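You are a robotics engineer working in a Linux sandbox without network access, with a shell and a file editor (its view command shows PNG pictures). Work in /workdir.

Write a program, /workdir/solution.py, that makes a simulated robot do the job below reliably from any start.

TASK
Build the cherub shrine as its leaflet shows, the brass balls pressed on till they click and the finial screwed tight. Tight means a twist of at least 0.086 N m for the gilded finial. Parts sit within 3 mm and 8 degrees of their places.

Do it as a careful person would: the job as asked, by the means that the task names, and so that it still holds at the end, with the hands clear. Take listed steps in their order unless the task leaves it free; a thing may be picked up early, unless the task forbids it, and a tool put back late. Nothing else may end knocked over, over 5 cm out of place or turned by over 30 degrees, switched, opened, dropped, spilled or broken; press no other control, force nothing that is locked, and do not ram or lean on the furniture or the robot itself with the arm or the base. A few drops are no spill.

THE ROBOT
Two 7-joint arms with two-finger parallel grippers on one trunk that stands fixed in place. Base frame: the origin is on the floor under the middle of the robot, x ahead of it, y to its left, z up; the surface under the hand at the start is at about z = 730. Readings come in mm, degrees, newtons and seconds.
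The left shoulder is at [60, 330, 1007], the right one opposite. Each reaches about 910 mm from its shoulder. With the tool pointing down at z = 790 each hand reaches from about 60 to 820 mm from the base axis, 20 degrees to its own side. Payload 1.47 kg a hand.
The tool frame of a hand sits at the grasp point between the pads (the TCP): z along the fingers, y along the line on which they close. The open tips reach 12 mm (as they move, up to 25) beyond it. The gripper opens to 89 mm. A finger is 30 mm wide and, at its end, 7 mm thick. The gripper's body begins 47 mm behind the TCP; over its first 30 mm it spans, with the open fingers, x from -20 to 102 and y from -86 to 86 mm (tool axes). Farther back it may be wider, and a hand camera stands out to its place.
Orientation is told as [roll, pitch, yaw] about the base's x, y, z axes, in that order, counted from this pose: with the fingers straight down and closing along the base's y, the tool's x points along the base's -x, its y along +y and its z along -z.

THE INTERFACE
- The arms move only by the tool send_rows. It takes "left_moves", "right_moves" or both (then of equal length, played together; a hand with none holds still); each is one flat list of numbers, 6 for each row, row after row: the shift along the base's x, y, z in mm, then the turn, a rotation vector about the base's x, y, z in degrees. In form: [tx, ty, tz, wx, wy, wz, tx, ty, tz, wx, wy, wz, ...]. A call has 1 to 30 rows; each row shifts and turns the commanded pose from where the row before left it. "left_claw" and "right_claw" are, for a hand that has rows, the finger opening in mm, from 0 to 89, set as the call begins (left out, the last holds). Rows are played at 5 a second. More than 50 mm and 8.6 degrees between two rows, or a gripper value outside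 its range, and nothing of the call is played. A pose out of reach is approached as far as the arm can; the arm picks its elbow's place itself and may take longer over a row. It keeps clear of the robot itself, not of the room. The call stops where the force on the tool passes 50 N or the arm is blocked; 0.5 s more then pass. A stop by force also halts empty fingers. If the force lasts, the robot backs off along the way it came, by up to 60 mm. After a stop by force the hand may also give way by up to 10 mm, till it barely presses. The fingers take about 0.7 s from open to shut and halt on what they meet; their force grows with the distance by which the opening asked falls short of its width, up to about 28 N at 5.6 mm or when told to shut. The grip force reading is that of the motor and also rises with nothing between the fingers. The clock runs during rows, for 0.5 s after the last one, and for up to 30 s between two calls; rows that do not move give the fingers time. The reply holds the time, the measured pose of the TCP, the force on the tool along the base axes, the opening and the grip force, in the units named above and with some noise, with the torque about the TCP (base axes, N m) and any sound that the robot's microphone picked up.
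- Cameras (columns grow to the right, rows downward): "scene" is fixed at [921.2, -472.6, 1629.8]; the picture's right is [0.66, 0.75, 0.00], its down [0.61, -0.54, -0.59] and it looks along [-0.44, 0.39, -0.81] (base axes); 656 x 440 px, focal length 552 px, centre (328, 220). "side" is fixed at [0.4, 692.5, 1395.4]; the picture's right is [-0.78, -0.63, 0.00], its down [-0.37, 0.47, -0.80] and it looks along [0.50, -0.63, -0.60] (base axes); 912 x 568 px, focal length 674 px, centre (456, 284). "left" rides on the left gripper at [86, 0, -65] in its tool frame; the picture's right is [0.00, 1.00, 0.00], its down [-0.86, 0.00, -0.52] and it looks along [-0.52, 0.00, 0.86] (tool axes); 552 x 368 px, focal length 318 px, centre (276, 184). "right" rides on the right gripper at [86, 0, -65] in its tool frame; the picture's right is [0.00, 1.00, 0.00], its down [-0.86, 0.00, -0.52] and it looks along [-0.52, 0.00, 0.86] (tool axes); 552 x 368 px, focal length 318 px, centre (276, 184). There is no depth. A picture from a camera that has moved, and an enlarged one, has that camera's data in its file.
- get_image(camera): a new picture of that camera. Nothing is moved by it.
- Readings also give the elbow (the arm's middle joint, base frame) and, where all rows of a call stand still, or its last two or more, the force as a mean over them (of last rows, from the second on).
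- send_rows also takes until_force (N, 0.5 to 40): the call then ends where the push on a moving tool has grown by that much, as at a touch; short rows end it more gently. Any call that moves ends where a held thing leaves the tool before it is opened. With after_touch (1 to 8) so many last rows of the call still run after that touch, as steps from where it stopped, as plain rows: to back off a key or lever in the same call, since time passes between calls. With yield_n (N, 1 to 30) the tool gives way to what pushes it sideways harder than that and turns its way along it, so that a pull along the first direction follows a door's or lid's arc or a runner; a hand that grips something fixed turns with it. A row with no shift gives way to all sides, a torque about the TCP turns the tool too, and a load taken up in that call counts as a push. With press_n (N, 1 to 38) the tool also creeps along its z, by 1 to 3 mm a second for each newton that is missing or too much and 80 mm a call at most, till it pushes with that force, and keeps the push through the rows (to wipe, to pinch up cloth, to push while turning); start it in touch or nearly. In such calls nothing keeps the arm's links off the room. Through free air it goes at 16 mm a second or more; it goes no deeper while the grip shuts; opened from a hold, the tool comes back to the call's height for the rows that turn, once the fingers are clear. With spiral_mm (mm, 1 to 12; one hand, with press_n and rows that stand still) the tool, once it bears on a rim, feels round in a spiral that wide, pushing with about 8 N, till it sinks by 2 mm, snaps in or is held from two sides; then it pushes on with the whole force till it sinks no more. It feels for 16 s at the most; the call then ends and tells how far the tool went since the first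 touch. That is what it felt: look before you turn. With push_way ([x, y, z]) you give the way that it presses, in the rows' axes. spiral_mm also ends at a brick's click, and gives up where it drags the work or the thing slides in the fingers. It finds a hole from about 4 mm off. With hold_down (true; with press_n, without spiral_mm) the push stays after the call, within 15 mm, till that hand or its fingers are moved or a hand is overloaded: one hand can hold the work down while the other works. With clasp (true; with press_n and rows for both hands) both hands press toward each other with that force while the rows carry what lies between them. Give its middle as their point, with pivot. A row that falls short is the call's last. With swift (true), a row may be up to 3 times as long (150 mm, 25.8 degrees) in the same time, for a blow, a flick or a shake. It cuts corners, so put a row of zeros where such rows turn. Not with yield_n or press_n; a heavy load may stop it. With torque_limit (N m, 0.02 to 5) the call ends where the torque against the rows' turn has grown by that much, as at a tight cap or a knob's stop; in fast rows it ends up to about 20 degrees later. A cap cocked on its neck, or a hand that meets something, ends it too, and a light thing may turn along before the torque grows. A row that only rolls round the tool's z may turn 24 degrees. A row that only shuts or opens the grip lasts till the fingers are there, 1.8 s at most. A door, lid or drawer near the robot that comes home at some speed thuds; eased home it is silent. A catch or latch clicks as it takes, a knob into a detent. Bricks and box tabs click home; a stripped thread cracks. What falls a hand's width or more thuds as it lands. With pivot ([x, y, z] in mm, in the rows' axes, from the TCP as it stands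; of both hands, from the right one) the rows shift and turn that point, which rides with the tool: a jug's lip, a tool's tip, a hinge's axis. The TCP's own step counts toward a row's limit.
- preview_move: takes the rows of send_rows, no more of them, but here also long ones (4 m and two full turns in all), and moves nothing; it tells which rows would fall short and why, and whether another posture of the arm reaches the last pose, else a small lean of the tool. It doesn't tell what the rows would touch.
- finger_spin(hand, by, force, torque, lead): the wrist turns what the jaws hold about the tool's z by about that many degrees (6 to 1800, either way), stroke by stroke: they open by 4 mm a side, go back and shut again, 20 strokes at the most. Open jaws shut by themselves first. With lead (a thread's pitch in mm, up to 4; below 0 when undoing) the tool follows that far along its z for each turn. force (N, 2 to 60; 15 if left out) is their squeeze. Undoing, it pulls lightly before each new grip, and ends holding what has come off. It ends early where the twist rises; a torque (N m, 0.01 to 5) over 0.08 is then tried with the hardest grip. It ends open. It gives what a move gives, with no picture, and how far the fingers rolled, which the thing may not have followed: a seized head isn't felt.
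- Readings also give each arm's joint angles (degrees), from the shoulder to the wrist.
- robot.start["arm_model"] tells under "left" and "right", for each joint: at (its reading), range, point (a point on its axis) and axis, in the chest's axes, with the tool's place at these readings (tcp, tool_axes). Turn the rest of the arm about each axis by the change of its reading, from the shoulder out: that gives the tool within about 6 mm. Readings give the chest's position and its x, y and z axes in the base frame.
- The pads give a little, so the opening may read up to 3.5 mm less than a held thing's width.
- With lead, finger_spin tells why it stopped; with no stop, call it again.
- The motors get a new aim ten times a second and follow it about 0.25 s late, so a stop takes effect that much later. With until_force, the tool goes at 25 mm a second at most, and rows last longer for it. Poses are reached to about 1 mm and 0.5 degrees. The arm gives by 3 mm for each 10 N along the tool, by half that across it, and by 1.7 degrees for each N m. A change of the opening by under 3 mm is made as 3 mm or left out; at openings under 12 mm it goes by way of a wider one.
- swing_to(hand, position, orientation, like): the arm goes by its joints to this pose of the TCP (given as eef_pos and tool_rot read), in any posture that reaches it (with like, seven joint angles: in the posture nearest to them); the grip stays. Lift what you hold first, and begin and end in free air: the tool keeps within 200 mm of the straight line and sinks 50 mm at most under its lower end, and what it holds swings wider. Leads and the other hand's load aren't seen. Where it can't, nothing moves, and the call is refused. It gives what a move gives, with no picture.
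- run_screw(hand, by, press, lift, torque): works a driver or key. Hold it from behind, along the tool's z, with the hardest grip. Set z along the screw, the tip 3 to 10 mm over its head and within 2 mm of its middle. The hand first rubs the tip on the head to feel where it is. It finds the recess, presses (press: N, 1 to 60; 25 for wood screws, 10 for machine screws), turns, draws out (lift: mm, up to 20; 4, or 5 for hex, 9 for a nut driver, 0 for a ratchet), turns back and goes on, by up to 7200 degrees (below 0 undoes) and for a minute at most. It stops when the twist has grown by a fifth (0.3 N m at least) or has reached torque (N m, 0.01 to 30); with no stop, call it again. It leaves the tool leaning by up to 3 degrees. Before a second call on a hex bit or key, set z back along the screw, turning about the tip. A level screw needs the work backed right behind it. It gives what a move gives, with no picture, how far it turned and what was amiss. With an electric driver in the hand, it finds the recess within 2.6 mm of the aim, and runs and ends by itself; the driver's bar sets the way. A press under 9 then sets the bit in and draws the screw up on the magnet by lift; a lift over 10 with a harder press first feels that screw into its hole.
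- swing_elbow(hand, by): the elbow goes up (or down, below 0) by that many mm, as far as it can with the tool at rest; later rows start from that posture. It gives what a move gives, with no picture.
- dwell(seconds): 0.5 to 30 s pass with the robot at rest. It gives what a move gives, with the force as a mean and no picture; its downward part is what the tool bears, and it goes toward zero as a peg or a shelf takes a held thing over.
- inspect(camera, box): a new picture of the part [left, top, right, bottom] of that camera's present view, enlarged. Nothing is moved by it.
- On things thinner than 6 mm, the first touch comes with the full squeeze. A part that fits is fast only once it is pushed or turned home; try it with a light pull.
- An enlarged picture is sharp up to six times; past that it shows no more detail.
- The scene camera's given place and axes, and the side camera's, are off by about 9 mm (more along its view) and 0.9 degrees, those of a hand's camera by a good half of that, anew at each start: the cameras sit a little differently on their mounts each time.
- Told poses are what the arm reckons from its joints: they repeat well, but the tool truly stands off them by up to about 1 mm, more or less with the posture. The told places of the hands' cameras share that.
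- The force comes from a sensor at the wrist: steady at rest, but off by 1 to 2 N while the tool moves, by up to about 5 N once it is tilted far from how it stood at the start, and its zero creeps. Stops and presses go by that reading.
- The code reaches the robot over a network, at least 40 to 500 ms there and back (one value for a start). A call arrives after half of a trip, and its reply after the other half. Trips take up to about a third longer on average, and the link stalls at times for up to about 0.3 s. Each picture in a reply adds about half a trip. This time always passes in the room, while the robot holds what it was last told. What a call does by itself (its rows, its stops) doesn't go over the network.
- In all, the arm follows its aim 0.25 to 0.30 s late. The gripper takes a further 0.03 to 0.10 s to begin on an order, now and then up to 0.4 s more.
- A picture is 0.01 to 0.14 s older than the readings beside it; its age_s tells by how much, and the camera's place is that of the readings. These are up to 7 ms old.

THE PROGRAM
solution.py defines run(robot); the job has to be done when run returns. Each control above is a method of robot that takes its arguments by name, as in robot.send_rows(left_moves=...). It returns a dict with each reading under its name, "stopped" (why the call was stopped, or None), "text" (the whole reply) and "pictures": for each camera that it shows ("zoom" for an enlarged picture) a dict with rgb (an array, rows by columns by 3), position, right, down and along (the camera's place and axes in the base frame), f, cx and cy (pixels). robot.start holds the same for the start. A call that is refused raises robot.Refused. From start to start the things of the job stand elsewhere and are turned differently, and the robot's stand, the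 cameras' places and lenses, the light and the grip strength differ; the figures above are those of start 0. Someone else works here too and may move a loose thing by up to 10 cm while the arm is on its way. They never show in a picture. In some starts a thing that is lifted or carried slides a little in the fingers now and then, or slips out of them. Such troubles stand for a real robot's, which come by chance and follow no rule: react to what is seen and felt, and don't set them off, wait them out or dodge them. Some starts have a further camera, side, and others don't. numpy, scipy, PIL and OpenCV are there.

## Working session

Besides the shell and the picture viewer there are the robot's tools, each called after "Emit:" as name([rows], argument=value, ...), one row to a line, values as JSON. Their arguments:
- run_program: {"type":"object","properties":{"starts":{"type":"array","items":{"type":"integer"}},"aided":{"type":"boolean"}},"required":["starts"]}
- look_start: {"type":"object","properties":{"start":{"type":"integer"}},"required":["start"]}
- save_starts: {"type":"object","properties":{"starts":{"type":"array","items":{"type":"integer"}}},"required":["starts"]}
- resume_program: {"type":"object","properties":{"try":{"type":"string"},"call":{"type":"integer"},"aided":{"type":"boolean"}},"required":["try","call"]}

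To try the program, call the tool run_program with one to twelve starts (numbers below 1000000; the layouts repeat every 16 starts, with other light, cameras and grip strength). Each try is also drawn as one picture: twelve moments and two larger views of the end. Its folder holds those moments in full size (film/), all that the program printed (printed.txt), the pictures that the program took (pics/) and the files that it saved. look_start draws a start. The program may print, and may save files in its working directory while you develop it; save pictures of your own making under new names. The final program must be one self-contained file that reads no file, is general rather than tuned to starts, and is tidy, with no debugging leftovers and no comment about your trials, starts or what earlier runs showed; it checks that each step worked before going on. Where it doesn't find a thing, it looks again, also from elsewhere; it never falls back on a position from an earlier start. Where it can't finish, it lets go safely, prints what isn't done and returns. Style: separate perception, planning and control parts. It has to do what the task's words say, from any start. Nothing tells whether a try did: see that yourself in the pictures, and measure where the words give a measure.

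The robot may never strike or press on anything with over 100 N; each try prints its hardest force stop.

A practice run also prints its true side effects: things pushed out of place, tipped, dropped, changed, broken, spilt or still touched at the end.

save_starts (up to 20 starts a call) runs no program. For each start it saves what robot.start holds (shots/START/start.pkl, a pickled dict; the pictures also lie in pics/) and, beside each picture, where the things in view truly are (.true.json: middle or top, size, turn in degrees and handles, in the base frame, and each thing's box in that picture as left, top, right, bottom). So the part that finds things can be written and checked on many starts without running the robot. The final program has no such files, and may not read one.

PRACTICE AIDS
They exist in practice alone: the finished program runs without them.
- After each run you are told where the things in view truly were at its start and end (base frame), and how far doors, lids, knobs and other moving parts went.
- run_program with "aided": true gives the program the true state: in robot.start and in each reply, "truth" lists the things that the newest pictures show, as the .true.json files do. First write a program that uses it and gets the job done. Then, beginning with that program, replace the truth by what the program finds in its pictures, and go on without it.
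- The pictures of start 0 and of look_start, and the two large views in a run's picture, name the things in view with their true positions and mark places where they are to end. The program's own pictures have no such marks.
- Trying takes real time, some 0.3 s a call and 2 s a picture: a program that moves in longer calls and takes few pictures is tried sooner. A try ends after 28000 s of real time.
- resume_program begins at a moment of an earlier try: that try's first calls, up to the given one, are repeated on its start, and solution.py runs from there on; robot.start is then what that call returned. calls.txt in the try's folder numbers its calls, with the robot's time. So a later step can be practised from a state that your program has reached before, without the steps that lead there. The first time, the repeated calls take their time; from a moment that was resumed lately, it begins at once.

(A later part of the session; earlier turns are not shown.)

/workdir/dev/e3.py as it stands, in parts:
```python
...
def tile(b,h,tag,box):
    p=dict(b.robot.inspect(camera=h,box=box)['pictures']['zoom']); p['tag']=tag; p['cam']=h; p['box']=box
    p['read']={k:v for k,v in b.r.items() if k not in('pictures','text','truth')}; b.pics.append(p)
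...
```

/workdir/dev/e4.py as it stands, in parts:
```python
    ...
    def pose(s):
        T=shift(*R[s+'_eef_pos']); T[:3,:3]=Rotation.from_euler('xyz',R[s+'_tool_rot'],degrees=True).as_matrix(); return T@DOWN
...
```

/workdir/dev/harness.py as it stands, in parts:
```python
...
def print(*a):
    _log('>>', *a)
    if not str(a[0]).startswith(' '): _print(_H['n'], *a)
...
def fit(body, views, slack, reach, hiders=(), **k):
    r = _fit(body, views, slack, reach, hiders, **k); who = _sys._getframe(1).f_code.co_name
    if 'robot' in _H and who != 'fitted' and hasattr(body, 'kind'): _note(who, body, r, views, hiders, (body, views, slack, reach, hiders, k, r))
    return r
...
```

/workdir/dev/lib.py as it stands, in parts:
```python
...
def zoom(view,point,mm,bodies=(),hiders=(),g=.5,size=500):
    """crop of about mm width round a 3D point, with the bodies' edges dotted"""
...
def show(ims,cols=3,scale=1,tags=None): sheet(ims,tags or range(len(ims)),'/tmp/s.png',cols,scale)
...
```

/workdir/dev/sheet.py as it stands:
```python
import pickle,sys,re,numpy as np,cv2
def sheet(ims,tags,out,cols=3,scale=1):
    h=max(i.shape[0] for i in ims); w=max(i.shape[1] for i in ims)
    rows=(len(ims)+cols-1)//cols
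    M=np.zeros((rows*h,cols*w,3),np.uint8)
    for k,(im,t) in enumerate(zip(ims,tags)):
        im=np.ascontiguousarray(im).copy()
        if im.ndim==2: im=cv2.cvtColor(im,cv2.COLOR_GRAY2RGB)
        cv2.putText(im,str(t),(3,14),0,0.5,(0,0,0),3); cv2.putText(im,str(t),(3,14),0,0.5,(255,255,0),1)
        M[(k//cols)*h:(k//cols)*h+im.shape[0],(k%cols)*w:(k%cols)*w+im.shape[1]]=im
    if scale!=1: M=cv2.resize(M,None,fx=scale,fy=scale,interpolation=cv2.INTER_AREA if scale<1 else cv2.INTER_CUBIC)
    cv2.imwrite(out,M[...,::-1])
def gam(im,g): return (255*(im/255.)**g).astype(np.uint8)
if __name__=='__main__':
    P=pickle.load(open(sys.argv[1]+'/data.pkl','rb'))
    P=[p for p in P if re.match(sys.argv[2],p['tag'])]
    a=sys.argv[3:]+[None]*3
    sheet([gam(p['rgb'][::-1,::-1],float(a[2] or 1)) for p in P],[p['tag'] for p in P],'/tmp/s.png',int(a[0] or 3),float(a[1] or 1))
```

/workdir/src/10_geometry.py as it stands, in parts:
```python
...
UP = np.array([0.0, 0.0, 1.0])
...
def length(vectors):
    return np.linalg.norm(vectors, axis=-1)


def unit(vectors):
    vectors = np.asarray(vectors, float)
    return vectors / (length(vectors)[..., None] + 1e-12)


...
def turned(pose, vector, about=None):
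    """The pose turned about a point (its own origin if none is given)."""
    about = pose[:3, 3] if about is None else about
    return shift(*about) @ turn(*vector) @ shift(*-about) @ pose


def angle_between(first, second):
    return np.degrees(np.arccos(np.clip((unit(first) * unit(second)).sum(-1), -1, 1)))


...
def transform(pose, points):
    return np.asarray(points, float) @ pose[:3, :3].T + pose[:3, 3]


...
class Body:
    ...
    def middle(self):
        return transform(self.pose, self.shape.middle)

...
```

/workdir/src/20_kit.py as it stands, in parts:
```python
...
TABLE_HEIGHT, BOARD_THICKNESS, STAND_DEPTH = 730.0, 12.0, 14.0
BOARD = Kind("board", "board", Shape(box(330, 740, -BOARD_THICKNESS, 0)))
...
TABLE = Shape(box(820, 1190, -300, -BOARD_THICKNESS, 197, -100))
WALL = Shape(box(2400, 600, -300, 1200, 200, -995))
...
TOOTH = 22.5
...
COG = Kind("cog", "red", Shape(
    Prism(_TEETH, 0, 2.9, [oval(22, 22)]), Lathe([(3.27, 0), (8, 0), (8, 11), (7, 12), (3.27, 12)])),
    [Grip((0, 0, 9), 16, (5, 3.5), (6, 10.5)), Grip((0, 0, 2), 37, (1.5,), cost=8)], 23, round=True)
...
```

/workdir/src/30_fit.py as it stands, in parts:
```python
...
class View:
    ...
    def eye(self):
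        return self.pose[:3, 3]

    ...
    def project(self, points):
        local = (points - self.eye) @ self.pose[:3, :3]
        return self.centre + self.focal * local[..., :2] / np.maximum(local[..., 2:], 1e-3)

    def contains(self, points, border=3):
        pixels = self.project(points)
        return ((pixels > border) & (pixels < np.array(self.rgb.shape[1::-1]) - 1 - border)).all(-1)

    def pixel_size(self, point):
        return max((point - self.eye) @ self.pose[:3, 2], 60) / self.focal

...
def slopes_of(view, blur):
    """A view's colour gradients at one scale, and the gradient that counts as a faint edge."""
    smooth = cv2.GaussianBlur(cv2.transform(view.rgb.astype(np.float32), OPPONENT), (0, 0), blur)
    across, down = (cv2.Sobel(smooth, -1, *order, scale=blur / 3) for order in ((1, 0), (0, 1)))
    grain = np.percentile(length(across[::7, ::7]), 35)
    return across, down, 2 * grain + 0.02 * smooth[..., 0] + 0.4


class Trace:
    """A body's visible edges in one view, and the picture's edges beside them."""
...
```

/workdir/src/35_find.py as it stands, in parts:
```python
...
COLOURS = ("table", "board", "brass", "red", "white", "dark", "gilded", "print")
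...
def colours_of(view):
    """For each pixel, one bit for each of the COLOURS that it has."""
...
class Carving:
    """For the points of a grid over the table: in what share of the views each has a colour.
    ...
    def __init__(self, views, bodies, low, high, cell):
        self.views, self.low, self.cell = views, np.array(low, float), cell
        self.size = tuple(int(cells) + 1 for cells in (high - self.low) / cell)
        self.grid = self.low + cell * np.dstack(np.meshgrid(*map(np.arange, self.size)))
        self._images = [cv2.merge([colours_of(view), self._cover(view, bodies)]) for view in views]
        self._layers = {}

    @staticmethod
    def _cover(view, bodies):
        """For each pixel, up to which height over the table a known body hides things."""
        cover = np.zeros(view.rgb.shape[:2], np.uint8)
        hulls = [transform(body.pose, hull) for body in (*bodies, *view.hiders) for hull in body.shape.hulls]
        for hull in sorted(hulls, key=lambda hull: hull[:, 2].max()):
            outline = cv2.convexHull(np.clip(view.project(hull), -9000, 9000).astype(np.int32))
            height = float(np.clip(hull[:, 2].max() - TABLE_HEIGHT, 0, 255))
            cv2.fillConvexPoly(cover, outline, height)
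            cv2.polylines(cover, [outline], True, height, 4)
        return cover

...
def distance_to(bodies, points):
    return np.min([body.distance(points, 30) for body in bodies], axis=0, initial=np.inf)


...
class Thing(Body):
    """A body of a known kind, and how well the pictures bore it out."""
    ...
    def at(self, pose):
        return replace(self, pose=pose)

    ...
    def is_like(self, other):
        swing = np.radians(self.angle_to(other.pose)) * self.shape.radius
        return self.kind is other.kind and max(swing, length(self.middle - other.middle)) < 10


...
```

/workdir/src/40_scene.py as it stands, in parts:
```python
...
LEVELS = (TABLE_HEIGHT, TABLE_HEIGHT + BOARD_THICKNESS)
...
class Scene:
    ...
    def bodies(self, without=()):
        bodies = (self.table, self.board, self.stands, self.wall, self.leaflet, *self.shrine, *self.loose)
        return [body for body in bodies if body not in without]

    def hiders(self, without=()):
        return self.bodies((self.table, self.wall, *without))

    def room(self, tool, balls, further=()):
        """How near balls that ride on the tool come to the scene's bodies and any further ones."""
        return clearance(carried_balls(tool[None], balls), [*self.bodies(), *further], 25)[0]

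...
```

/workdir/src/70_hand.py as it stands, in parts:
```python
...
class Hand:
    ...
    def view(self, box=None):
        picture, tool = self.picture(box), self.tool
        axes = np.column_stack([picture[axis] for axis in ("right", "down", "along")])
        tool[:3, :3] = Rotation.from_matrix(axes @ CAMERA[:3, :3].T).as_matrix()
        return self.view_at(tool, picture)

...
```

```bash
cd /workdir; for r in runs/044_*; do echo == $r; grep -v -e FIT -e TRUE $r/log.txt | awk '/REFUSED/{print "  FROM", last; print "  " $0; next} /finds no way/{print "  LAST", last; print "  " $0} /->/{if ($0 !~ /MOVE/) last=$0}' | sed 's/it found no way there; nothing moved//; s/F\[.*g\([0-9]\)/g\1/' | cut -c1-260; done | head -90
```

```text
== runs/044_start16
  FROM 75 t82/145 r send_rows {moves: 7x[0.0 0.0 44.0 0.0 0.0 0.0]} -> [532.3 -207.7 835.8] [0.6 2.7 -90.7] g6.0  
  76 swing_to {'position': [587.0, -86.1, 1215.8], 'orientation': [0.6, 2.7, -90.7]} REFUSED 
  LAST 93 t111/173 r send_rows {until_force: 8 moves: 10x[-9.3 8.8 47.1 -0.1 0.1 0.0]} -> [592.2 -93.8 1176.0] [0.5 2.7 -90.7] g6.0  right hand out of reach, approached as far as the arm can: row 3 (row 3: the arm is stretched; short by 7.0 mm and 0.0 degrees)
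  >> wing the right arm finds no way
  FROM 155 t195/248 r send_rows {moves: 7x[0.0 0.0 44.0 0.0 0.0 0.0]} -> [602.2 -206.7 835.2] [-0.1 2.8 -91.0] g6.0  
  156 swing_to {'position': [541.9, 9.4, 1221.2], 'orientation': [-0.1, 2.8, -91.0]} REFUSED 
  LAST 171 t224/277 r send_rows {until_force: 8 moves: 14x[-16.2 23.1 60.3 -0.1 0.1 0.0]} -> [555.4 -11.7 1167.4] [-0.2 2.8 -91.0] g6.0  right hand out of reach, approached as far as the arm can: row 3 (row 3: the arm is stretched; short by 6.0 mm and 0.0 degr
  >> wing the right arm finds no way
  FROM 182 t242/294 l send_rows {moves: 7x[0.0 0.0 44.0 0.0 0.0 0.0]} -> [617.9 160.0 816.2] [0.0 -0.1 44.9] g16.1  
  183 swing_to {'position': [586.9, -69.5, 1210.2], 'orientation': [-0.0, -0.1, 44.9]} REFUSED 
  LAST 196 t267/320 l send_rows {until_force: 8 moves: 23x[16.6 -53.1 96.6 -0.1 -0.1 0.1]} -> [569.8 -18.4 1117.7] [0.0 -0.1 44.8] g16.1  left hand out of reach, approached as far as the arm can: row 2 (row 2: the arm is stretched; short by 5.0 mm and 0.0 degr
  >> cog the left arm finds no way
  FROM 204 t284/335 l send_rows {moves: 7x[0.0 0.0 44.0 0.0 0.0 0.0]} -> [345.8 -228.8 831.0] [0.2 -0.4 -164.8] g13.5  
  205 swing_to {'position': [590.1, -20.4, 1230.0], 'orientation': [0.2, -0.4, -164.8]} REFUSED 
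  LAST 216 t309/363 l send_rows {until_force: 8 moves: 24x[54.0 26.5 103.5 -0.1 -0.0 0.0]} -> [538.5 -45.5 1131.4] [0.3 -0.3 -164.8] g13.5  left hand out of reach, approached as far as the arm can: row 2 (row 2: the arm is stretched; short by 5.0 mm and 0.0 de
  >> candle the left arm finds no way
  FROM 236 t342/398 l send_rows {moves: 7x[0.0 0.0 44.0 0.0 0.0 0.0]} -> [635.4 277.8 902.4] [-0.2 0.0 -99.9] g49.7  
  237 swing_to {'position': [593.1, -49.2, 1286.4], 'orientation': [-0.2, 0.0, -99.9]} REFUSED 
  LAST 250 t368/431 l send_rows {until_force: 8 moves: 29x[37.1 -78.5 124.2 0.0 0.0 0.0]} -> [557.3 27.4 1166.2] [0.0 0.0 -99.9] g49.7  left hand out of reach, approached as far as the arm can: row 2 (row 2: the arm is stretched; short by 6.0 mm and 0.0 degree
  >> timer case the left arm finds no way
== runs/044_start17
  FROM 74 t102/152 l send_rows {moves: 7x[0.0 0.0 44.0 0.0 0.0 0.0]} -> [538.9 -108.6 835.7] [0.2 3.2 -89.9] g5.9  
  75 swing_to {'position': [586.2, -80.7, 1221.7], 'orientation': [0.2, 3.2, -89.9]} REFUSED 
  LAST 84 t123/172 l send_rows {until_force: 8 moves: 27x[45.2 -23.0 123.9 -0.1 -0.1 0.0]} -> [541.9 -57.2 1101.4] [0.2 3.2 -89.9] g5.9  left hand out of reach, approached as far as the arm can: row 2 (row 2: the arm is stretched; short by 6.0 mm and 0.0 degre
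  >> wing the left arm finds no way
  FROM 125 t188/238 r send_rows {moves: 7x[0.0 0.0 44.0 0.0 0.0 0.0]} -> [619.3 -250.7 934.1] [0.0 -0.1 -90.7] g2.3  
  126 swing_to {'position': [424.4, -11.0, 1306.1], 'orientation': [0.0, -0.1, -90.7]} REFUSED 
  LAST 139 t219/269 r send_rows {until_force: 8 moves: 16x[-41.4 19.8 62.4 0.0 -0.1 0.1]} -> [460.4 -28.8 1250.3] [0.1 0.0 -90.7] g2.3  right hand out of reach, approached as far as the arm can: row 3 (row 3: the arm is stretched; short by 6.0 mm and 0.0 degre
  >> cherub panel the right arm finds no way
  FROM 181 t288/337 l send_rows {moves: 7x[0.0 0.0 44.0 0.0 0.0 0.0]} -> [630.2 159.9 816.5] [-0.1 -0.2 59.6] g15.7  
  182 swing_to {'position': [565.3, 95.0, 1206.5], 'orientation': [-0.1, -0.2, 59.6]} REFUSED 
  LAST 195 t317/372 l send_rows {until_force: 8 moves: 13x[-33.0 -0.0 51.8 0.1 0.1 -0.5]} -> [582.9 95.9 1178.2] [-0.3 -0.2 59.6] g15.7  left hand out of reach, approached as far as the arm can: row 7 (row 7: the arm is stretched; short by 5.0 mm and 0.0 degre
  >> cog the left arm finds no way
  FROM 234 t382/437 l send_rows {moves: 7x[0.0 0.0 44.0 0.0 0.0 0.0]} -> [426.4 286.4 805.4] [-0.3 -7.6 -170.7] g84.1  
  235 swing_to {'position': [501.2, -107.8, 1203.4], 'orientation': [-0.3, -7.6, -170.7]} REFUSED 
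  LAST 254 t422/477 l send_rows {until_force: 8 moves: 19x[7.4 -55.9 71.0 0.2 -0.3 -0.6]} -> [493.8 -54.4 1135.7] [-0.1 -7.8 -170.1] g84.1  left hand out of reach, approached as far as the arm can: row 2 (row 2: the arm is stretched; short by 4.0 mm and 0.0 de
  >> deck the left arm finds no way
== runs/044_start18
  FROM 140 t193/234 r send_rows {moves: 7x[0.0 0.0 44.0 0.0 0.0 0.0]} -> [572.4 -398.0 934.8] [0.1 -0.2 -90.4] g2.4  
  141 swing_to {'position': [393.0, -58.7, 1310.8], 'orientation': [0.1, -0.2, -90.4]} REFUSED 
  LAST 156 t231/270 r send_rows {until_force: 8 moves: 14x[-55.4 15.7 35.1 0.1 0.0 -0.1]} -> [407.3 -64.5 1299.3] [0.2 -0.2 -90.3] g2.4  right hand out of reach, approached as far as the arm can: row 11 (row 11: the arm is stretched; short by 6.0 mm and 0.0 de
  >> cherub panel the right arm finds no way
  FROM 295 t448/460 l send_rows {moves: 7x[0.0 0.0 44.0 0.0 0.0 0.0]} -> [599.1 206.0 903.4] [-0.3 -0.2 99.8] g49.6  
  296 swing_to {'position': [459.7, -279.4, 1287.4], 'orientation': [-0.3, -0.2, 99.8]} REFUSED 
  LAST 309 t480/499 l send_rows {until_force: 8 moves: 29x[17.4 -147.8 149.6 -0.1 -0.0 0.0]} -> [442.8 -134.2 1141.2] [-0.4 -0.1 99.8] g49.6  left hand out of reach, approached as far as the arm can: row 1 (row 1: the arm is stretched; short by 4.0 mm and 0.0 
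  >> timer case the left arm finds no way
== runs/044_start20
  FROM 75 t91/156 r send_rows {moves: 7x[0.0 0.0 44.0 0.0 0.0 0.0]} -> [690.0 -158.5 836.2] [1.2 2.9 -88.5] g5.9  
  76 swing_to {'position': [621.9, -92.3, 1235.2], 'orientation': [1.2, 2.9, -88.5]} REFUSED 
  LAST 85 t111/175 r send_rows {until_force: 8 moves: 21x[-9.5 14.1 100.9 -0.2 -0.1 0.2]} -> [629.5 -106.0 1142.2] [1.2 3.1 -88.7] g5.9  right hand out of reach, approached as far as the arm can: row 3 (row 3: the arm is stretched; short by 6.0 mm and 0.0 degr
  >> wing the right arm finds no way
  FROM 93 t124/186 r send_rows {moves: 7x[0.0 0.0 44.0 0.0 0.0 0.0]} -> [689.9 -286.5 830.2] [-0.2 -0.1 -90.2] g5.1  
  94 swing_to {'position': [504.8, -3.9, 1217.2], 'orientation': [-0.2, -0.1, -90.2]} REFUSED 
  LAST 105 t153/213 r send_rows {until_force: 8 moves: 18x[-57.5 25.4 61.7 0.0 0.0 0.0]} -> [533.1 -17.8 1184.3] [0.1 0.0 -90.2] g5.1  right hand out of reach, approached as far as the arm can: row 10 (row 10: the arm is stretched; short by 6.0 mm and 0.0 degr
  >> medallion the right arm finds no way
  FROM 113 t165/226 r send_rows {moves: 7x[-6.2 -0.3 44.0 0.0 0.0 0.0]} -> [764.7 -299.8 933.2] [2.0 -0.4 -89.8] g2.4  
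  114 swing_to {'position': [698.1, -143.7, 1320.2], 'orientation': [2.0, -0.4, -89.8]} REFUSED 
  LAST 119 t178/238 r send_rows {until_force: 8 moves: 29x[31.3 62.9 191.1 0.0 0.1 0.0]} -> [666.5 -205.4 1130.4] [2.1 -0.4 -89.8] g2.4  right hand out of reach, approached as far as the arm can: row 1 (row 1: the arm is stretched; short by 6.0 mm and 0.0 degr
  >> cherub panel the right arm finds no way
  FROM 175 t263/318 l swing_to  -> [580.4 300.9 864.1] [0.0 -7.5 172.1] g84.0  
  176 swing_to {'position': [642.0, -43.7, 1182.7], 'orientation': [0.0, -7.5, 172.1]} REFUSED 
  LAST 189 t289/346 l send_rows {until_force: 8 moves: 29x[56.0 -86.8 99.7 -0.1 0.0 -0.4]} -> [588.0 39.6 1086.3] [0.0 -7.4 172.5] g84.0  left hand out of reach, approached as far as the arm can: row 2 (row 2: the arm is stretched; short by 5.0 mm and 0.0 degr
  >> deck the left arm finds no way
  FROM 198 t305/366 l send_rows {moves: 7x[0.0 0.0 44.0 0.0 0.0 0.0]} -> [738.0 198.9 901.9] [0.1 -0.2 178.9] g49.7  
  199 swing_to {'position': [489.7, -3.1, 1277.9], 'orientation': [0.1, -0.2, 178.9]} REFUSED 
  LAST 206 t326/394 l send_rows {until_force: 8 moves: 27x[-65.3 -35.8 109.1 0.0 0.1 0.0]} -> [548.8 29.7 1176.2] [0.1 0.0 178.9] g49.7  left hand out of reach, approached as far as the arm can: row 3 (row 3: the arm is stretched; short by 5.0 mm and 0.0 degre
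  >> timer case the left arm finds no way
== runs/044_start22
  FROM 138 t169/213 r swing_to  -> [624.0 -167.1 1139.9] [-0.1 0.0 -90.9] g2.4  
  139 swing_to {'position': [547.9, 6.0, 1317.5], 'orientation': [-0.2, 0.0, -90.5]} REFUSED 
  LAST 142 t176/220 r send_rows {until_force: 8 moves: 29x[-15.4 98.7 126.2 -0.4 0.0 0.5]} -> [562.3 -89.5 1195.8] [0.0 0.0 -90.9] g2.4  right hand out of reach, approached as far as the arm can: row 2 (row 2: the arm is stretched; short by 5.0 mm and 0.0 degr
  >> cherub panel the right arm finds no way
  FROM 151 t190/235 r send_rows {moves: 7x[0.0 0.0 44.0 0.0 0.0 0.0]} -> [608.2 -206.3 835.3] [1.2 2.8 -90.2] g6.0  
  152 swing_to {'position': [541.3, 21.0, 1233.3], 'orientation': [1.2, 2.8, -90.2]} REFUSED 
  LAST 165 t217/263 r send_rows {until_force: 8 moves: 17x[-18.9 28.1 72.6 0.2 -0.3 -0.1]} -> [556.8 -4.9 1167.4] [1.1 2.8 -90.1] g6.0  right hand out of reach, approached as far as the arm can: row 3 (row 3: the arm is stretched; short by 6.0 mm and 0.0 degre
  >> wing the right arm finds no way
  FROM 212 t288/331 r send_rows {moves: 7x[0.0 0.0 44.0 0.0 0.0 0.0]} -> [626.4 -98.9 829.1] [0.1 0.0 119.6] g13.9  
  213 swing_to {'position': [534.1, 13.8, 1201.1], 'orientation': [0.1, 0.0, 119.6]} REFUSED 
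  LAST 224 t311/353 r send_rows {until_force: 8 moves: 15x[-28.1 10.5 67.4 0.0 0.0 -0.1]} -> [554.6 4.9 1145.5] [0.1 0.0 119.7] g13.9  right hand out of reach, approached as far as the arm can: row 4 (row 4: the arm is stretched; short by 6.0 mm and 0.0 degree
  >> candle the right arm finds no way
  FROM 267 t373/412 l send_rows {moves: 7x[0.0 0.0 44.0 0.0 0.0 0.0]} -> [593.2 185.4 902.5] [-0.1 0.3 -113.2] g49.6  
  268 swing_to {'position': [495.2, 72.2, 1297.5], 'orientation': [-0.1, 0.3, -113.2]} REFUSED 
  LAST 281 t398/444 l send_rows {until_force: 8 moves: 15x[-23.1 -11.1 69.9 0.0 0.0 -0.1]} -> [513.7 82.4 1235.5] [-0.1 0.4 -113.2] g49.6  left hand out of reach, approached as far as the arm can: row 3 (row 3: the arm is stretched; short by 7.0 mm and 0.0 deg
  >> timer case the left arm finds no way
== runs/044_start23
  FROM 138 t178/221 r send_rows {moves: 7x[0.0 0.0 44.0 0.0 0.0 0.0]} -> [572.8 -349.5 933.8] [-0.1 0.1 -90.2] g2.3  
  139 swing_to {'position': [523.8, -83.5, 1331.8], 'orientation': [-0.1, 0.1, -90.2]} REFUSED 
  LAST 154 t208/250 r send_rows {until_force: 8 moves: 20x[1.9 39.8 90.5 0.0 0.0 0.0]} -> [521.7 -120.1 1244.5] [-0.1 0.1 -90.2] g2.3  right hand out of reach, approached as far as the arm can: row 2 (row 2: the arm is stretched; short by 6.0 mm and 0.0 degree
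  >> cherub panel the right arm finds no way
```

```bash
cd /workdir; cat dev/slips.py; cd dev; python3 slips.py | cut -c1-220 | tail -40
```

```text
import re,glob,collections,sys
N=collections.Counter()
for f in sorted(g for p in sys.argv[1:] for g in glob.glob(f'/workdir/runs/{p}_start*/log.txt')):
    t0=z0=0;last=''
    for l in open(f):
        m=re.match(r'(\d+) t(\d+)/',l)
        if m:
            t=int(m.group(2))
            if 'claw: 0}' in l: t0=t; z0=float(re.search(r'-> \[(.*?)\]',l).group(1).split()[2])
            if 'dwell' not in l: last=l;tl=t
        if l.startswith('MOVE'): N[re.match(r'MOVE \w+ (.*?) \[',l).group(1)]+=1
        if 'slipped out' in l: print(f[14:25],last.split()[0],l[3:].split(' slipped')[0],'dt',tl-t0,last.split()[3],'dz %.0f'%(float(re.search(r'-> \[(.*?)\]',last).group(1).split()[2])-z0),'thud' in last)
print(sum(N.values()),dict(N))
0 {}
```

```bash
cd /workdir/dev; python3 slips.py 010 018 023 027 037 042 | cut -c1-260 | tail -40; grep -h DROP ../runs/044_*/log.txt | sed "s/'name.*'centre'/c/; s/'box.*//" | cut -c1-170
```

```text
018_start3/ 382 Step 9: the ball dt 536 swing_to dz 941 True
027_start41 146 Step 4: the leg dt 232 swing_to dz 871 False
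027_start42 323 Step 9: the ball dt 495 send_rows dz 813 False
027_start42 399 Step 10: the timer case dt 622 swing_to dz 938 False
027_start42 416 Step 10: the timer case dt 653 send_rows dz 903 False
027_start46 161 Step 5: the deck dt 249 swing_to dz 926 True
027_start47 76 Step 1: the leg dt 84 swing_to dz 848 False
037_start58 279 Step 9: the ball dt 405 send_rows dz 784 False
037_start58 360 Step 10: the timer case dt 544 swing_to dz 940 False
042_start68 195 Step 5: the deck dt 289 send_rows dz 791 False
042_start68 428 Step 11: the cherub panel dt 643 swing_to dz 994 True
042_start73 423 Step 14: the cog dt 743 swing_to dz 886 False
042_start73 444 Step 14: the cog dt 776 swing_to dz 817 False
042_start73 654 Step 20: the medallion dt 1312 swing_to dz 830 False
042_start73 702 Step 20: the medallion dt 1404 swing_to dz 927 False
822 {'leg': 212, 'deck': 43, 'ball': 189, 'timer case': 60, 'cherub panel': 31, 'wing': 55, 'cog': 28, 'finial': 67, 'cup': 54, 'candle': 53, 'medallion': 30}
DROP medallion {c: [154.0, -619.0, 22.0], 'size': [56.0, 8.0, 44.0], 'yaw': -43.0, 'tilt': 0, 'foot_top_z': [0.0, 44.0]}
DROP cherub panel {c: [443.0, -363.0, 819.0], 'size': [94.0, 16.0, 131.0], 'yaw': -90.0, 'tilt': 0, 'foot_top_z': [754.0, 885.0]}
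DROP medallion {c: [473.0, -251.0, 764.0], 'size': [56.0, 8.0, 44.0], 'yaw': 94.0, 'tilt': 169, 'foot_top_z': [737.0, 791.0]}
DROP wing {c: [537.0, -180.0, 745.0], 'size': [65.0, 6.0, 68.0], 'yaw': 171.0, 'tilt': 90, 'foot_top_z': [742.0, 748.0]}
DROP candle {c: [423.0, 108.0, 749.0], 'size': [14.0, 14.0, 49.0], 'yaw': -160.0, 'tilt': 90, 'foot_top_z': [739.0, 759.0]}
DROP timer case {c: [218.0, 61.0, 728.0], 'size': [140.0, 50.0, 148.0], 'yaw': -177.0, 'tilt': 4, 'foot_top_z': [649.0, 808.0]}
DROP wing {c: [401.0, -207.0, 756.0], 'size': [65.0, 6.0, 68.0], 'yaw': -81.0, 'tilt': 48, 'foot_top_z': [709.0, 803.0]}
DROP medallion {c: [505.0, -646.0, 734.0], 'size': [56.0, 8.0, 44.0], 'yaw': -71.0, 'tilt': 93, 'foot_top_z': [729.0, 739.0]}
DROP wing {c: [411.0, -693.0, 733.0], 'size': [65.0, 6.0, 68.0], 'yaw': -100.0, 'tilt': 90, 'foot_top_z': [730.0, 736.0]}
DROP cog {c: [498.0, 89.0, 748.0], 'size': [37.0, 37.0, 12.0], 'yaw': 62.0, 'tilt': 0, 'foot_top_z': [742.0, 754.0]}
DROP candle {c: [457.0, 1.0, 763.0], 'size': [14.0, 14.0, 49.0], 'yaw': 33.0, 'tilt': 49, 'foot_top_z': [739.0, 786.0]}
DROP deck {c: [433.0, 48.0, 769.0], 'size': [164.0, 84.0, 30.0], 'yaw': 173.0, 'tilt': 15, 'foot_top_z': [742.0, 796.0]}
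DROP cog {c: [447.0, -9.0, 736.0], 'size': [37.0, 37.0, 12.0], 'yaw': -6.0, 'tilt': 0, 'foot_top_z': [730.0, 742.0]}
DROP wing {c: [408.0, -157.0, 767.0], 'size': [65.0, 6.0, 68.0], 'yaw': 96.0, 'tilt': 144, 'foot_top_z': [721.0, 814.0]}
DROP medallion {c: [449.0, -259.0, 746.0], 'size': [56.0, 8.0, 44.0], 'yaw': -167.0, 'tilt': 93, 'foot_top_z': [741.0, 751.0]}
DROP cog {c: [546.0, 134.0, 748.0], 'size': [37.0, 37.0, 12.0], 'yaw': 176.0, 'tilt': 0, 'foot_top_z': [742.0, 754.0]}
DROP deck {c: [468.0, 45.0, 778.0], 'size': [164.0, 84.0, 30.0], 'yaw': -84.0, 'tilt': 15, 'foot_top_z': [742.0, 813.0]}
DROP wing {c: [395.0, -122.0, 756.0], 'size': [65.0, 6.0, 68.0], 'yaw': -85.0, 'tilt': 48, 'foot_top_z': [709.0, 803.0]}
DROP medallion {c: [477.0, -478.0, 734.0], 'size': [56.0, 8.0, 44.0], 'yaw': -13.0, 'tilt': 93, 'foot_top_z': [729.0, 739.0]}
DROP wing {c: [983.0, 996.0, 3.0], 'size': [65.0, 6.0, 68.0], 'yaw': 102.0, 'tilt': 90, 'foot_top_z': [0.0, 6.0]}
DROP cog {c: [357.0, -24.0, 748.0], 'size': [37.0, 37.0, 12.0], 'yaw': 12.0, 'tilt': 180, 'foot_top_z': [742.0, 754.0]}
DROP deck {c: [503.0, 74.0, 798.0], 'size': [164.0, 84.0, 30.0], 'yaw': -90.0, 'tilt': 31, 'foot_top_z': [742.0, 853.0]}
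DROP wing {c: [495.0, 110.0, 765.0], 'size': [65.0, 6.0, 68.0], 'yaw': 146.0, 'tilt': 90, 'foot_top_z': [762.0, 768.0]}
DROP cherub panel {c: [460.0, -271.0, 751.0], 'size': [94.0, 16.0, 131.0], 'yaw': -105.0, 'tilt': 95, 'foot_top_z': [725.0, 776.0]}
DROP wing {c: [524.0, 546.0, 733.0], 'size': [65.0, 6.0, 68.0], 'yaw': -132.0, 'tilt': 90, 'foot_top_z': [730.0, 736.0]}
DROP cog {c: [483.0, 245.0, 749.0], 'size': [37.0, 37.0, 12.0], 'yaw': -109.0, 'tilt': 167, 'foot_top_z': [738.0, 760.0]}
DROP candle {c: [540.0, -136.0, 749.0], 'size': [14.0, 14.0, 49.0], 'yaw': 86.0, 'tilt': 90, 'foot_top_z': [740.0, 757.0]}
DROP deck {c: [490.0, 243.0, 792.0], 'size': [164.0, 84.0, 30.0], 'yaw': -104.0, 'tilt': 26, 'foot_top_z': [742.0, 841.0]}
DROP medallion {c: [308.0, -412.0, 734.0], 'size': [56.0, 8.0, 44.0], 'yaw': -151.0, 'tilt': 93, 'foot_top_z': [729.0, 739.0]}
DROP wing {c: [518.0, 175.0, 745.0], 'size': [65.0, 6.0, 68.0], 'yaw': -117.0, 'tilt': 90, 'foot_top_z': [742.0, 748.0]}
DROP cog {c: [495.0, -15.0, 748.0], 'size': [37.0, 37.0, 12.0], 'yaw': 54.0, 'tilt': 180, 'foot_top_z': [742.0, 754.0]}
DROP candle {c: [420.0, -93.0, 749.0], 'size': [14.0, 14.0, 49.0], 'yaw': -68.0, 'tilt': 90, 'foot_top_z': [741.0, 757.0]}
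DROP deck {c: [337.0, 229.0, 748.0], 'size': [164.0, 84.0, 30.0], 'yaw': -173.0, 'tilt': 170, 'foot_top_z': [717.0, 778.0]}
DROP timer case {c: [406.0, 344.0, 773.0], 'size': [140.0, 50.0, 148.0], 'yaw': -114.0, 'tilt': 88, 'foot_top_z': [740.0, 806.0]}
```

```bash
cd /workdir; cat > src/37_tumble.py <<'E'
# ---------------------------------------------------------------------------
# Perception: finding a part that has fallen and may lean on anything
# ---------------------------------------------------------------------------

DIRECTIONS = 8


@lru_cache(maxsize=None)
def samples_of(shape, count=70):
    """Points on a shape's surface with their normals, and points on its sharp edges with their
    directions and the normals of their faces; all told from its middle."""
    random = np.random.default_rng(0)
    points = random.uniform(shape.low - 1, shape.high + 1, (20000, 3))
    points = points[abs(shape.distance(points) - 0.6) < 0.4]
    chosen = [points[0]]
    while len(chosen) < count:
        chosen.append(points[length(points[:, None] - chosen).min(1).argmax()])
    normals = unit(np.transpose([shape.distance(chosen + step) - shape.distance(chosen - step)
                                 for step in 0.2 * np.eye(3)]))
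    edges = shape.edges[shape.sharp]
    run = np.r_[0, np.cumsum(length(edges[:, 1] - edges[:, 0]))]
    share, index = np.modf(np.interp((np.arange(count) + 0.5) * run[-1] / count, run, range(len(run))))
    starts, ends, first, second = edges[index.astype(int)].transpose(1, 0, 2)
    return np.array([chosen - shape.middle, normals, starts + share[:, None] * (ends - starts) - shape.middle,
                     unit(ends - starts), first, second], np.float32)


class Space:
    """The distance to the known bodies, on a grid over the table round a point."""

    CELL = 4.0

    def __init__(self, bodies, centre, radius):
        self.low = np.r_[centre[:2] - radius, TABLE_HEIGHT - 2 * self.CELL]
        size = (np.array([2 * radius, 2 * radius, 190]) / self.CELL).astype(int)
        self.grid = self.low + self.CELL * np.moveaxis(np.indices(size), 0, -1)
        self.room = np.reshape([distance_to(bodies, slab.reshape(-1, 3)) for slab in self.grid], size)

    def distance(self, points):
        cells = np.moveaxis((points - self.low) / self.CELL + 0.5, -1, 0).astype(int)
        return self.room.take(np.ravel_multi_index(cells, self.room.shape, mode="clip"))


class Clues:
    """What a view shows of a kind's colour and of edges, less what the known bodies account for."""

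    def __init__(self, kind, view, bodies, space):
        self.view, self.size = view, view.rgb.shape[:2]
        self.pixel = view.pixel_size(space.grid[..., 8, :].mean((0, 1)))
        solid = space.grid[abs(space.room + space.CELL / 2) <= space.CELL / 2]
        depths = np.full(self.size, 1e4, np.float32)
        np.minimum.at(depths.ravel(), self._cells(view.project(solid)), length(solid - view.eye))
        self.depths = ndimage.minimum_filter(depths, int(1.3 * space.CELL / self.pixel) + 1)
        self.depths[Carving.cover(view, []) > 0] = 0
        self.depths[[0, -1]] = self.depths[:, [0, -1]] = 0

        colours = colours_of(view)
        own, ground = colours >> COLOURS.index(kind.colour) & 1, colours & 3 > 0
        parts = [body for body in bodies if body.shape not in (TABLE, BOARD.shape, WALL)]
        alike = [body for body in parts if isinstance(body, Thing)
                 and (body.kind.colour in (kind.colour, "print", "gilded") or kind.colour == "gilded")]
        self._colour = np.where(own, Carving.cover(view, alike) == 0, -0.3 - 0.7 * ground).astype(np.float32)

        known = np.zeros(self.size, np.uint8)
        for body in bodies:
            if body.shape is not WALL and view.contains(body.corners, -200).any():
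                trace = Trace(body, view, parts, int(12 * body.shape.radius))
                known.ravel()[self._cells(view.project(transform(body.pose, trace.points)))] = 1
        unknown = ndimage.distance_transform_edt(1 - known) > 1 + 1.5 / self.pixel
        across, down, faint = slopes_of(view, 1.0)
        self._edges = []
        for angle in np.arange(DIRECTIONS) * np.pi / DIRECTIONS:
            crossing = length(across * np.sin(angle) - down * np.cos(angle))
            skew = length(across * np.cos(angle) + down * np.sin(angle))
            quality = np.maximum(crossing ** 2 - 4 * skew ** 2, 0) / (crossing ** 2 + faint ** 2)
            self._edges.append((unknown * quality).astype(np.float32))

    def _cells(self, pixels):
        columns, rows = np.moveaxis(pixels + 0.5, -1, 0).astype(int)
        return np.ravel_multi_index((rows, columns), self.size, mode="clip")

    def blur(self, spread):
        """Lets the clues count from so far off."""
        def blurred(image, times):
            return cv2.GaussianBlur(image, (0, 0), times * spread / self.pixel)

        self.colour = blurred(self._colour, 0.5)
        self.edges = np.array([blurred(edges, 1) - blurred(edges, 3) for edges in self._edges])
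        self.edges *= np.hypot(spread / self.pixel, 1.5)

    def rate(self, points, normals, marks, ways, first, second):
        """How well each of many poses of a part's samples is borne out."""
        def dot(one, other):
            return np.einsum("...i,...i", one, other)

        def seen(places):
            sights, pixels = self.view.eye - places, self.view.project(places)
            cells, depths = self._cells(pixels), np.sqrt(dot(sights, sights))
            return pixels, cells, sights * ((depths < self.depths.take(cells) + 5) / depths)[..., None]

        _, cells, sights = seen(points)
        colour = 3 * np.maximum(dot(normals, sights), 0) * self.colour.take(cells)
        pixels, cells, sights = seen(marks)
        angles = np.angle((self.view.project(marks + ways) - pixels) @ (1, 1j))
        cells += np.rint(angles * DIRECTIONS / np.pi).astype(int) % DIRECTIONS * self.depths.size
        edges = (np.maximum(dot(first, sights), dot(second, sights)) > 0) * self.edges.take(cells)
        return (colour + edges).mean(1)


def tumbled(kind, views, bodies, centre, radius, count=4000):
    """Poses, the likeliest first, in which a part that touches the known bodies would account for the views.

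    Many random poses are each improved by small random steps, and ever fewer of them are kept.
    """
    shape, random = kind.shape, np.random.default_rng(0)
    space = Space(bodies, centre, radius + shape.radius)
    clues = [Clues(kind, view, bodies, space) for view in views]

    def rated(turns, places):
        samples = samples_of(shape)[:, None] @ turns.transpose(0, 2, 1)
        samples[0:3:2] += places[:, None]
        gaps = space.distance(np.concatenate(samples[0:3:2], 1)).min(1)
        return np.mean([clue.rate(*samples) for clue in clues], 0) - 0.02 * np.maximum(abs(gaps) - 3, 0)

    places = space.grid[(space.room > 1) & (space.room < 4 + shape.radius / 2)]
    places = places[length((places - centre)[:, :2]) < radius]
    for stage, spread in enumerate(np.geomspace(1 + shape.radius / 12, 1.2, 4)):
        for clue in clues:
            clue.blur(spread)
        if not stage:
            odds = np.exp(4 * np.mean([clue.colour.take(clue._cells(clue.view.project(places))) for clue in clues], 0, float))
            places = random.choice(places, count, p=odds / odds.sum())
            turns = Rotation.random(count, random).as_matrix()
        scores = rated(turns, places)
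        for _ in range(10 * 2 ** stage):
            steps = random.normal(size=(2, len(places), 3)) * spread * random.exponential(size=(2, len(places), 1))
            tried = Rotation.from_rotvec(2.5 * steps[0] / shape.radius).as_matrix() @ turns, places + steps[1]
            rivals = rated(*tried)
            better = rivals > scores
            turns[better], places[better], scores[better] = tried[0][better], tried[1][better], rivals[better]
        best = np.argsort(-scores)[:len(scores) // 4]
        turns, places, scores = turns[best], places[best], scores[best]
    poses = np.tile(np.eye(4), (len(places), 1, 1))
    poses[:, :3, :3], poses[:, :3, 3] = turns, places - turns @ shape.middle
    return [(score, Thing(shape, pose, kind)) for score, pose in zip(scores, poses)]
E
sed -i 's/self\._cover(/self.cover(/; s/def _cover(/def cover(/' src/35_find.py
cat > dev/t_tumble.py <<'E'
from lib import *
files=sorted(f for a in sys.argv[1:] for f in glob.glob(f'/workdir/runs/044_start{a.split(":")[0]}/drops/{(a+":*").split(":")[1]}.pkl'))
ims=[];tags=[]
for f in files:
    sc,lost,views,close,true=ld(f)
    if not true or true['centre'][2]<725: continue
    c=np.array(true['centre']); centre=np.r_[lost.middle[:2],LEVELS[1]]
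    if length((c-centre)[:2])>165: continue
    t0=time.time(); P=tumbled(lost.kind,views,sc.bodies(),centre,170); t1=time.time()
    G=[]
    for s,t in P:
        if not any(t.is_like(g) for _,g in G): G.append((s,t))
    R=[(s,fit(t,views,[3,3,3,8,8,8],2.5,sc.hiders())) for s,t in G[:6]]
    s,r=max(R,key=lambda p:p[1].evidence); t=lost.at(r.pose)
    print(f[-14:-12],f[-5],lost.kind.name,'%.0fs'%(t1-t0),'err',(t.middle-c).round(),'tilt %.0f/%d'%(angle_between(t.pose[:3,2],UP),true['tilt']),' | '.join('%.2f s%.2f e%.0f'%(s,r.support,r.evidence) for s,r in R[:4]),flush=True)
    ims.append(zoom(views[0],c,3*lost.shape.radius,[t],sc.hiders(),size=300)); tags.append(f[-14:-12]+':'+f[-5])
show(ims,5,1,tags)
E
cd dev; timeout 550 python3 t_tumble.py 18 22
```

```text
18 0 wing 4s err [ 6.  4. -0.] tilt 28/48 0.12 s0.29 e2 | 0.12 s0.20 e-0 | 0.12 s0.26 e1 | 0.11 s0.50 e6
18 4 cog 4s err [0. 0. 0.] tilt 1/0 0.98 s0.24 e1 | 0.95 s0.18 e-1 | 0.95 s0.20 e-0
18 5 candle 4s err [ 0.  5. -4.] tilt 132/49 0.61 s0.51 e6
18 6 deck 5s err [ -0.  -6. -16.] tilt 165/15 0.96 s0.49 e16 | 0.92 s0.50 e17 | 0.92 s0.36 e10 | 0.92 s0.43 e13
22 0 wing 4s err [-2. -2. -2.] tilt 143/144 0.23 s0.53 e8 | 0.16 s0.45 e6 | 0.16 s0.46 e6 | 0.15 s0.44 e6
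22 1 medallion 4s err [-0. -1. -2.] tilt 90/93 0.45 s0.65 e15 | 0.37 s0.65 e14
22 4 cog 4s err [-3.  1.  3.] tilt 37/0 0.51 s0.12 e-2 | 0.51 s0.14 e-1 | 0.50 s0.14 e-2 | 0.49 s0.10 e-3
22 6 deck 4s err [  1.  -4. -19.] tilt 165/15 0.64 s0.41 e13 | 0.63 s0.55 e20 | 0.63 s0.33 e8 | 0.63 s0.49 e17
```

View /tmp/s.png

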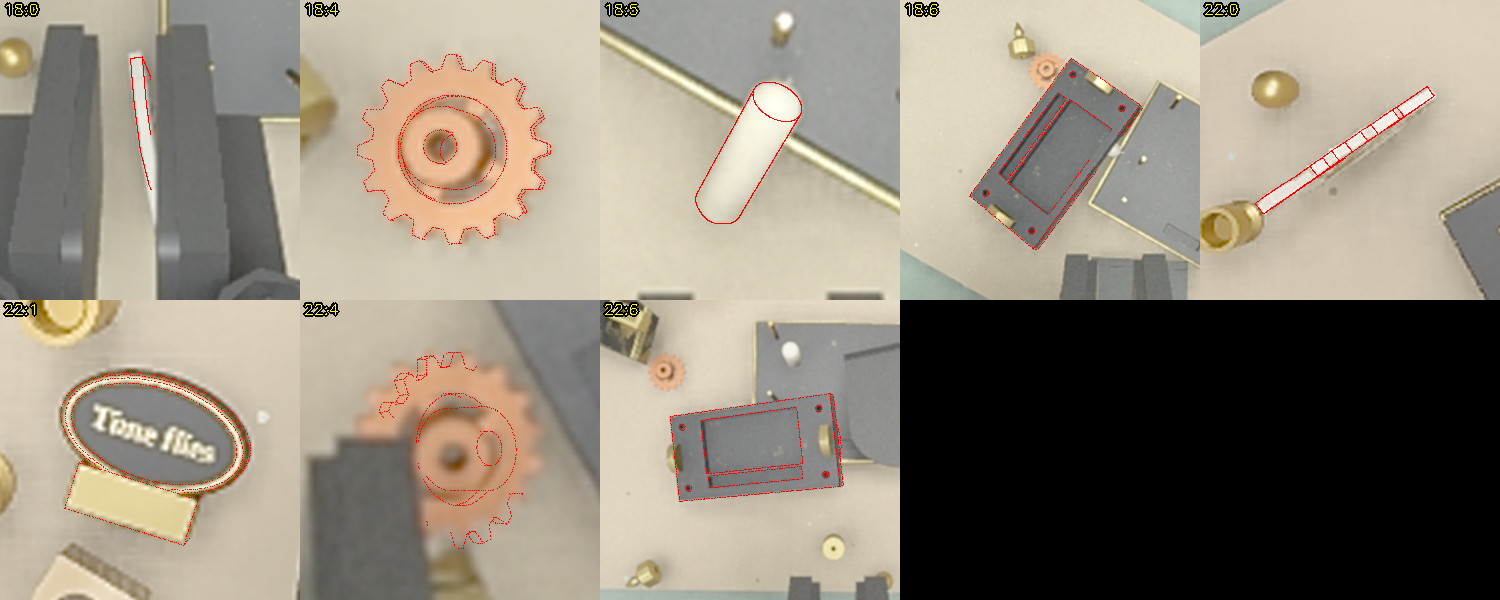

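```bash
cd /workdir; cat >> src/37_tumble.py <<'E'


def find_fallen(kind, views, bodies, centre, radius):
    """The part of a kind, in whatever pose, that the views bear out best within a radius of a point, with its fit."""
    hiders = [body for body in bodies if body.shape not in (TABLE, WALL)]

    def fitted(thing):
        reach = 1.5 + thing.shape.radius / 50
        result = fit(thing, views, [reach] * 3 + [np.degrees(3 * reach / thing.shape.radius)] * 3, reach, hiders)
        return replace(thing, pose=result.pose, support=result.support), result

    def best_of(things):
        return max(map(fitted, things), key=lambda pair: pair[1].evidence)

    guesses = []
    for _, thing in tumbled(kind, views, bodies, centre, radius):
        if not any(map(thing.is_like, guesses)):
            guesses.append(thing)
    thing, _ = best_of(guesses[:6])
    heart = kind.shape.middle + samples_of(kind.shape)[0].mean(0)
    flips = [0 * UP, *180 * np.eye(3), *[share * TOOTH * UP for share in (0.25, 0.5, 0.75) if kind is COG]]
    for _ in range(2):
        thing, result = best_of([thing.at(thing.pose @ turned(np.eye(4), flip, heart)) for flip in flips])
    return thing, result
E
cat > dev/t_tumble.py <<'E'
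from lib import *
files=sorted(f for a in sys.argv[1:] for f in glob.glob(f'/workdir/runs/044_start{a.split(":")[0]}/drops/{(a+":*").split(":")[1]}.pkl'))
ims=[];tags=[]
for f in files:
    sc,lost,views,close,true=ld(f)
    if not true or true['centre'][2]<730: continue
    c=np.array(true['centre']); centre=np.r_[lost.middle[:2],LEVELS[1]]
    def rep(t,r): return 'err %s tilt %.0f/%d s%.2f e%.0f x%.0f'%((t.middle-c).round(),angle_between(t.pose[:3,2],UP),true['tilt'],r.support,r.evidence,r.extent/t.shape.radius)
    t0=time.time(); a='far'
    if length((c-centre)[:2])<165: t,r=find_fallen(lost.kind,views,sc.bodies(),centre,170); a=rep(t,r)
    t1=time.time(); t,r=find_fallen(lost.kind,close,sc.bodies(),c+(5,-5,0),20)
    print(f[-14:-12],f[-5],lost.kind.name,'%.0fs'%(t1-t0),a,'|| %.0fs'%(time.time()-t1),rep(t,r),flush=True)
    dump((sc,t),f'/workdir/dev/fallen/{f[-14:-12]}_{f[-5]}.pkl')
    ims.append(zoom(close[0],c,3*lost.shape.radius,[t],sc.hiders(),size=250)); tags.append(f[-14:-12]+':'+f[-5])
sheet(ims,tags,f'/tmp/s{sys.argv[1][:2]}.png',6,1)
E
cd dev; mkdir -p fallen; (timeout 570 python3 t_tumble.py 16 17 18 20 22 > /tmp/a.txt 2>&1 &) ; timeout 570 python3 t_tumble.py 23 25 28; sleep 5; cat /tmp/a.txt
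```

```text
23 0 wing 6s err [ 0.  0. -1.] tilt 47/48 s0.79 e16 x15 || 5s err [-0.  1. -0.] tilt 48/48 s0.64 e13 x18
23 1 medallion 0s far || 5s err [1. 0. 0.] tilt 92/93 s0.51 e11 x48
23 4 cog 4s err [-1.  0.  0.] tilt 175/180 s0.27 e3 x69 || 5s err [-0.  0.  0.] tilt 180/180 s0.51 e11 x62
23 6 deck 5s err [ 0. -0. -0.] tilt 32/31 s0.53 e19 x35 || 5s err [ 0. -0. -0.] tilt 31/31 s0.67 e25 x31
25 0 wing 5s err [ 0. -1.  0.] tilt 91/90 s0.60 e12 x20 || 5s err [ 1. -1.  1.] tilt 91/90 s0.60 e11 x16
25 2 cherub panel 5s err [-268.  108.   15.] tilt 110/95 s0.16 e-2 x21 || 5s err [-0.  0. -0.] tilt 95/95 s0.67 e18 x18
25 3 wing 0s far || 6s err [-0. -0.  1.] tilt 89/90 s0.51 e10 x20
25 4 cog 5s err [-0. -0.  1.] tilt 168/167 s0.31 e4 x67 || 6s err [-0. -0.  1.] tilt 168/167 s0.67 e17 x66
25 5 candle 5s err [ 2. -1.  3.] tilt 91/90 s0.66 e9 x15 || 5s err [ 2. -1.  1.] tilt 90/90 s0.73 e10 x14
25 6 deck 6s err [-0. -0. -0.] tilt 26/26 s0.67 e29 x40 || 5s err [-0.  0. -0.] tilt 26/26 s0.74 e30 x32
28 1 medallion 0s far || 5s err [ 0. -1.  1.] tilt 93/93 s0.51 e12 x50
28 3 wing 5s err [0. 0. 1.] tilt 88/90 s0.62 e13 x22 || 5s err [1. 1. 2.] tilt 91/90 s0.54 e10 x20
28 4 cog 5s err [ 0. -0.  2.] tilt 175/180 s0.31 e4 x64 || 5s err [ 1. -0.  2.] tilt 180/180 s0.65 e16 x62
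28 5 candle 4s err [-0. -2. -1.] tilt 79/90 s0.58 e5 x6 || 5s err [-2. -0. -0.] tilt 89/90 s0.76 e11 x14
28 6 deck 0s far || 5s err [ 1. -1.  1.] tilt 170/170 s0.42 e12 x31
28 7 timer case 0s far || 6s err [-0.  1.  1.] tilt 88/88 s0.55 e17 x24
16 2 cherub panel 5s err [-198.  117.  -39.] tilt 89/0 s0.24 e2 x20 || 5s err [1. 0. 1.] tilt 0/0 s0.58 e12 x13
17 1 medallion 5s err [-1.  2. -9.] tilt 19/169 s0.38 e5 x22 || 5s err [ 0. -0.  1.] tilt 169/169 s0.57 e10 x25
17 3 wing 5s err [ 0. -1.  1.] tilt 91/90 s0.61 e13 x20 || 6s err [ 0. -1.  1.] tilt 89/90 s0.55 e10 x18
17 5 candle 5s err [-3.  3.  2.] tilt 87/90 s0.55 e7 x14 || 5s err [-0. -2. -1.] tilt 90/90 s0.75 e11 x14
18 0 wing 5s err [ 8. -2. -1.] tilt 24/48 s0.54 e6 x6 || 5s err [-0.  0. -0.] tilt 48/48 s0.70 e13 x15
18 1 medallion 0s far || 5s err [ 1.  0. -0.] tilt 93/93 s0.54 e13 x47
18 3 wing 0s far || 5s err [-0.  0.  2.] tilt 91/90 s0.60 e11 x16
18 4 cog 5s err [0. 0. 0.] tilt 1/0 s0.25 e2 x60 || 5s err [0. 0. 1.] tilt 0/0 s0.72 e16 x49
18 5 candle 5s err [ 1. -1.  1.] tilt 48/49 s0.56 e7 x12 || 6s err [ 0. -2.  1.] tilt 49/49 s0.72 e10 x13
18 6 deck 5s err [ -0.  -6. -16.] tilt 165/15 s0.59 e23 x35 || 5s err [-0. -1. -0.] tilt 15/15 s0.72 e28 x31
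20 4 cog 5s err [-0. -2. -2.] tilt 156/0 s0.18 e-0 x34 || 6s err [-0. -0.  0.] tilt 0/0 s0.67 e16 x60
22 0 wing 6s err [-2. -2. -2.] tilt 143/144 s0.53 e8 x13 || 5s err [-0. -1. -1.] tilt 144/144 s0.61 e12 x18
22 1 medallion 4s err [-0. -1. -2.] tilt 90/93 s0.66 e15 x39 || 5s err [ 0. -1. -0.] tilt 92/93 s0.57 e14 x47
22 4 cog 5s err [-3. -0.  5.] tilt 45/0 s0.14 e-1 x29 || 6s err [0. 0. 0.] tilt 0/0 s0.60 e13 x53
```

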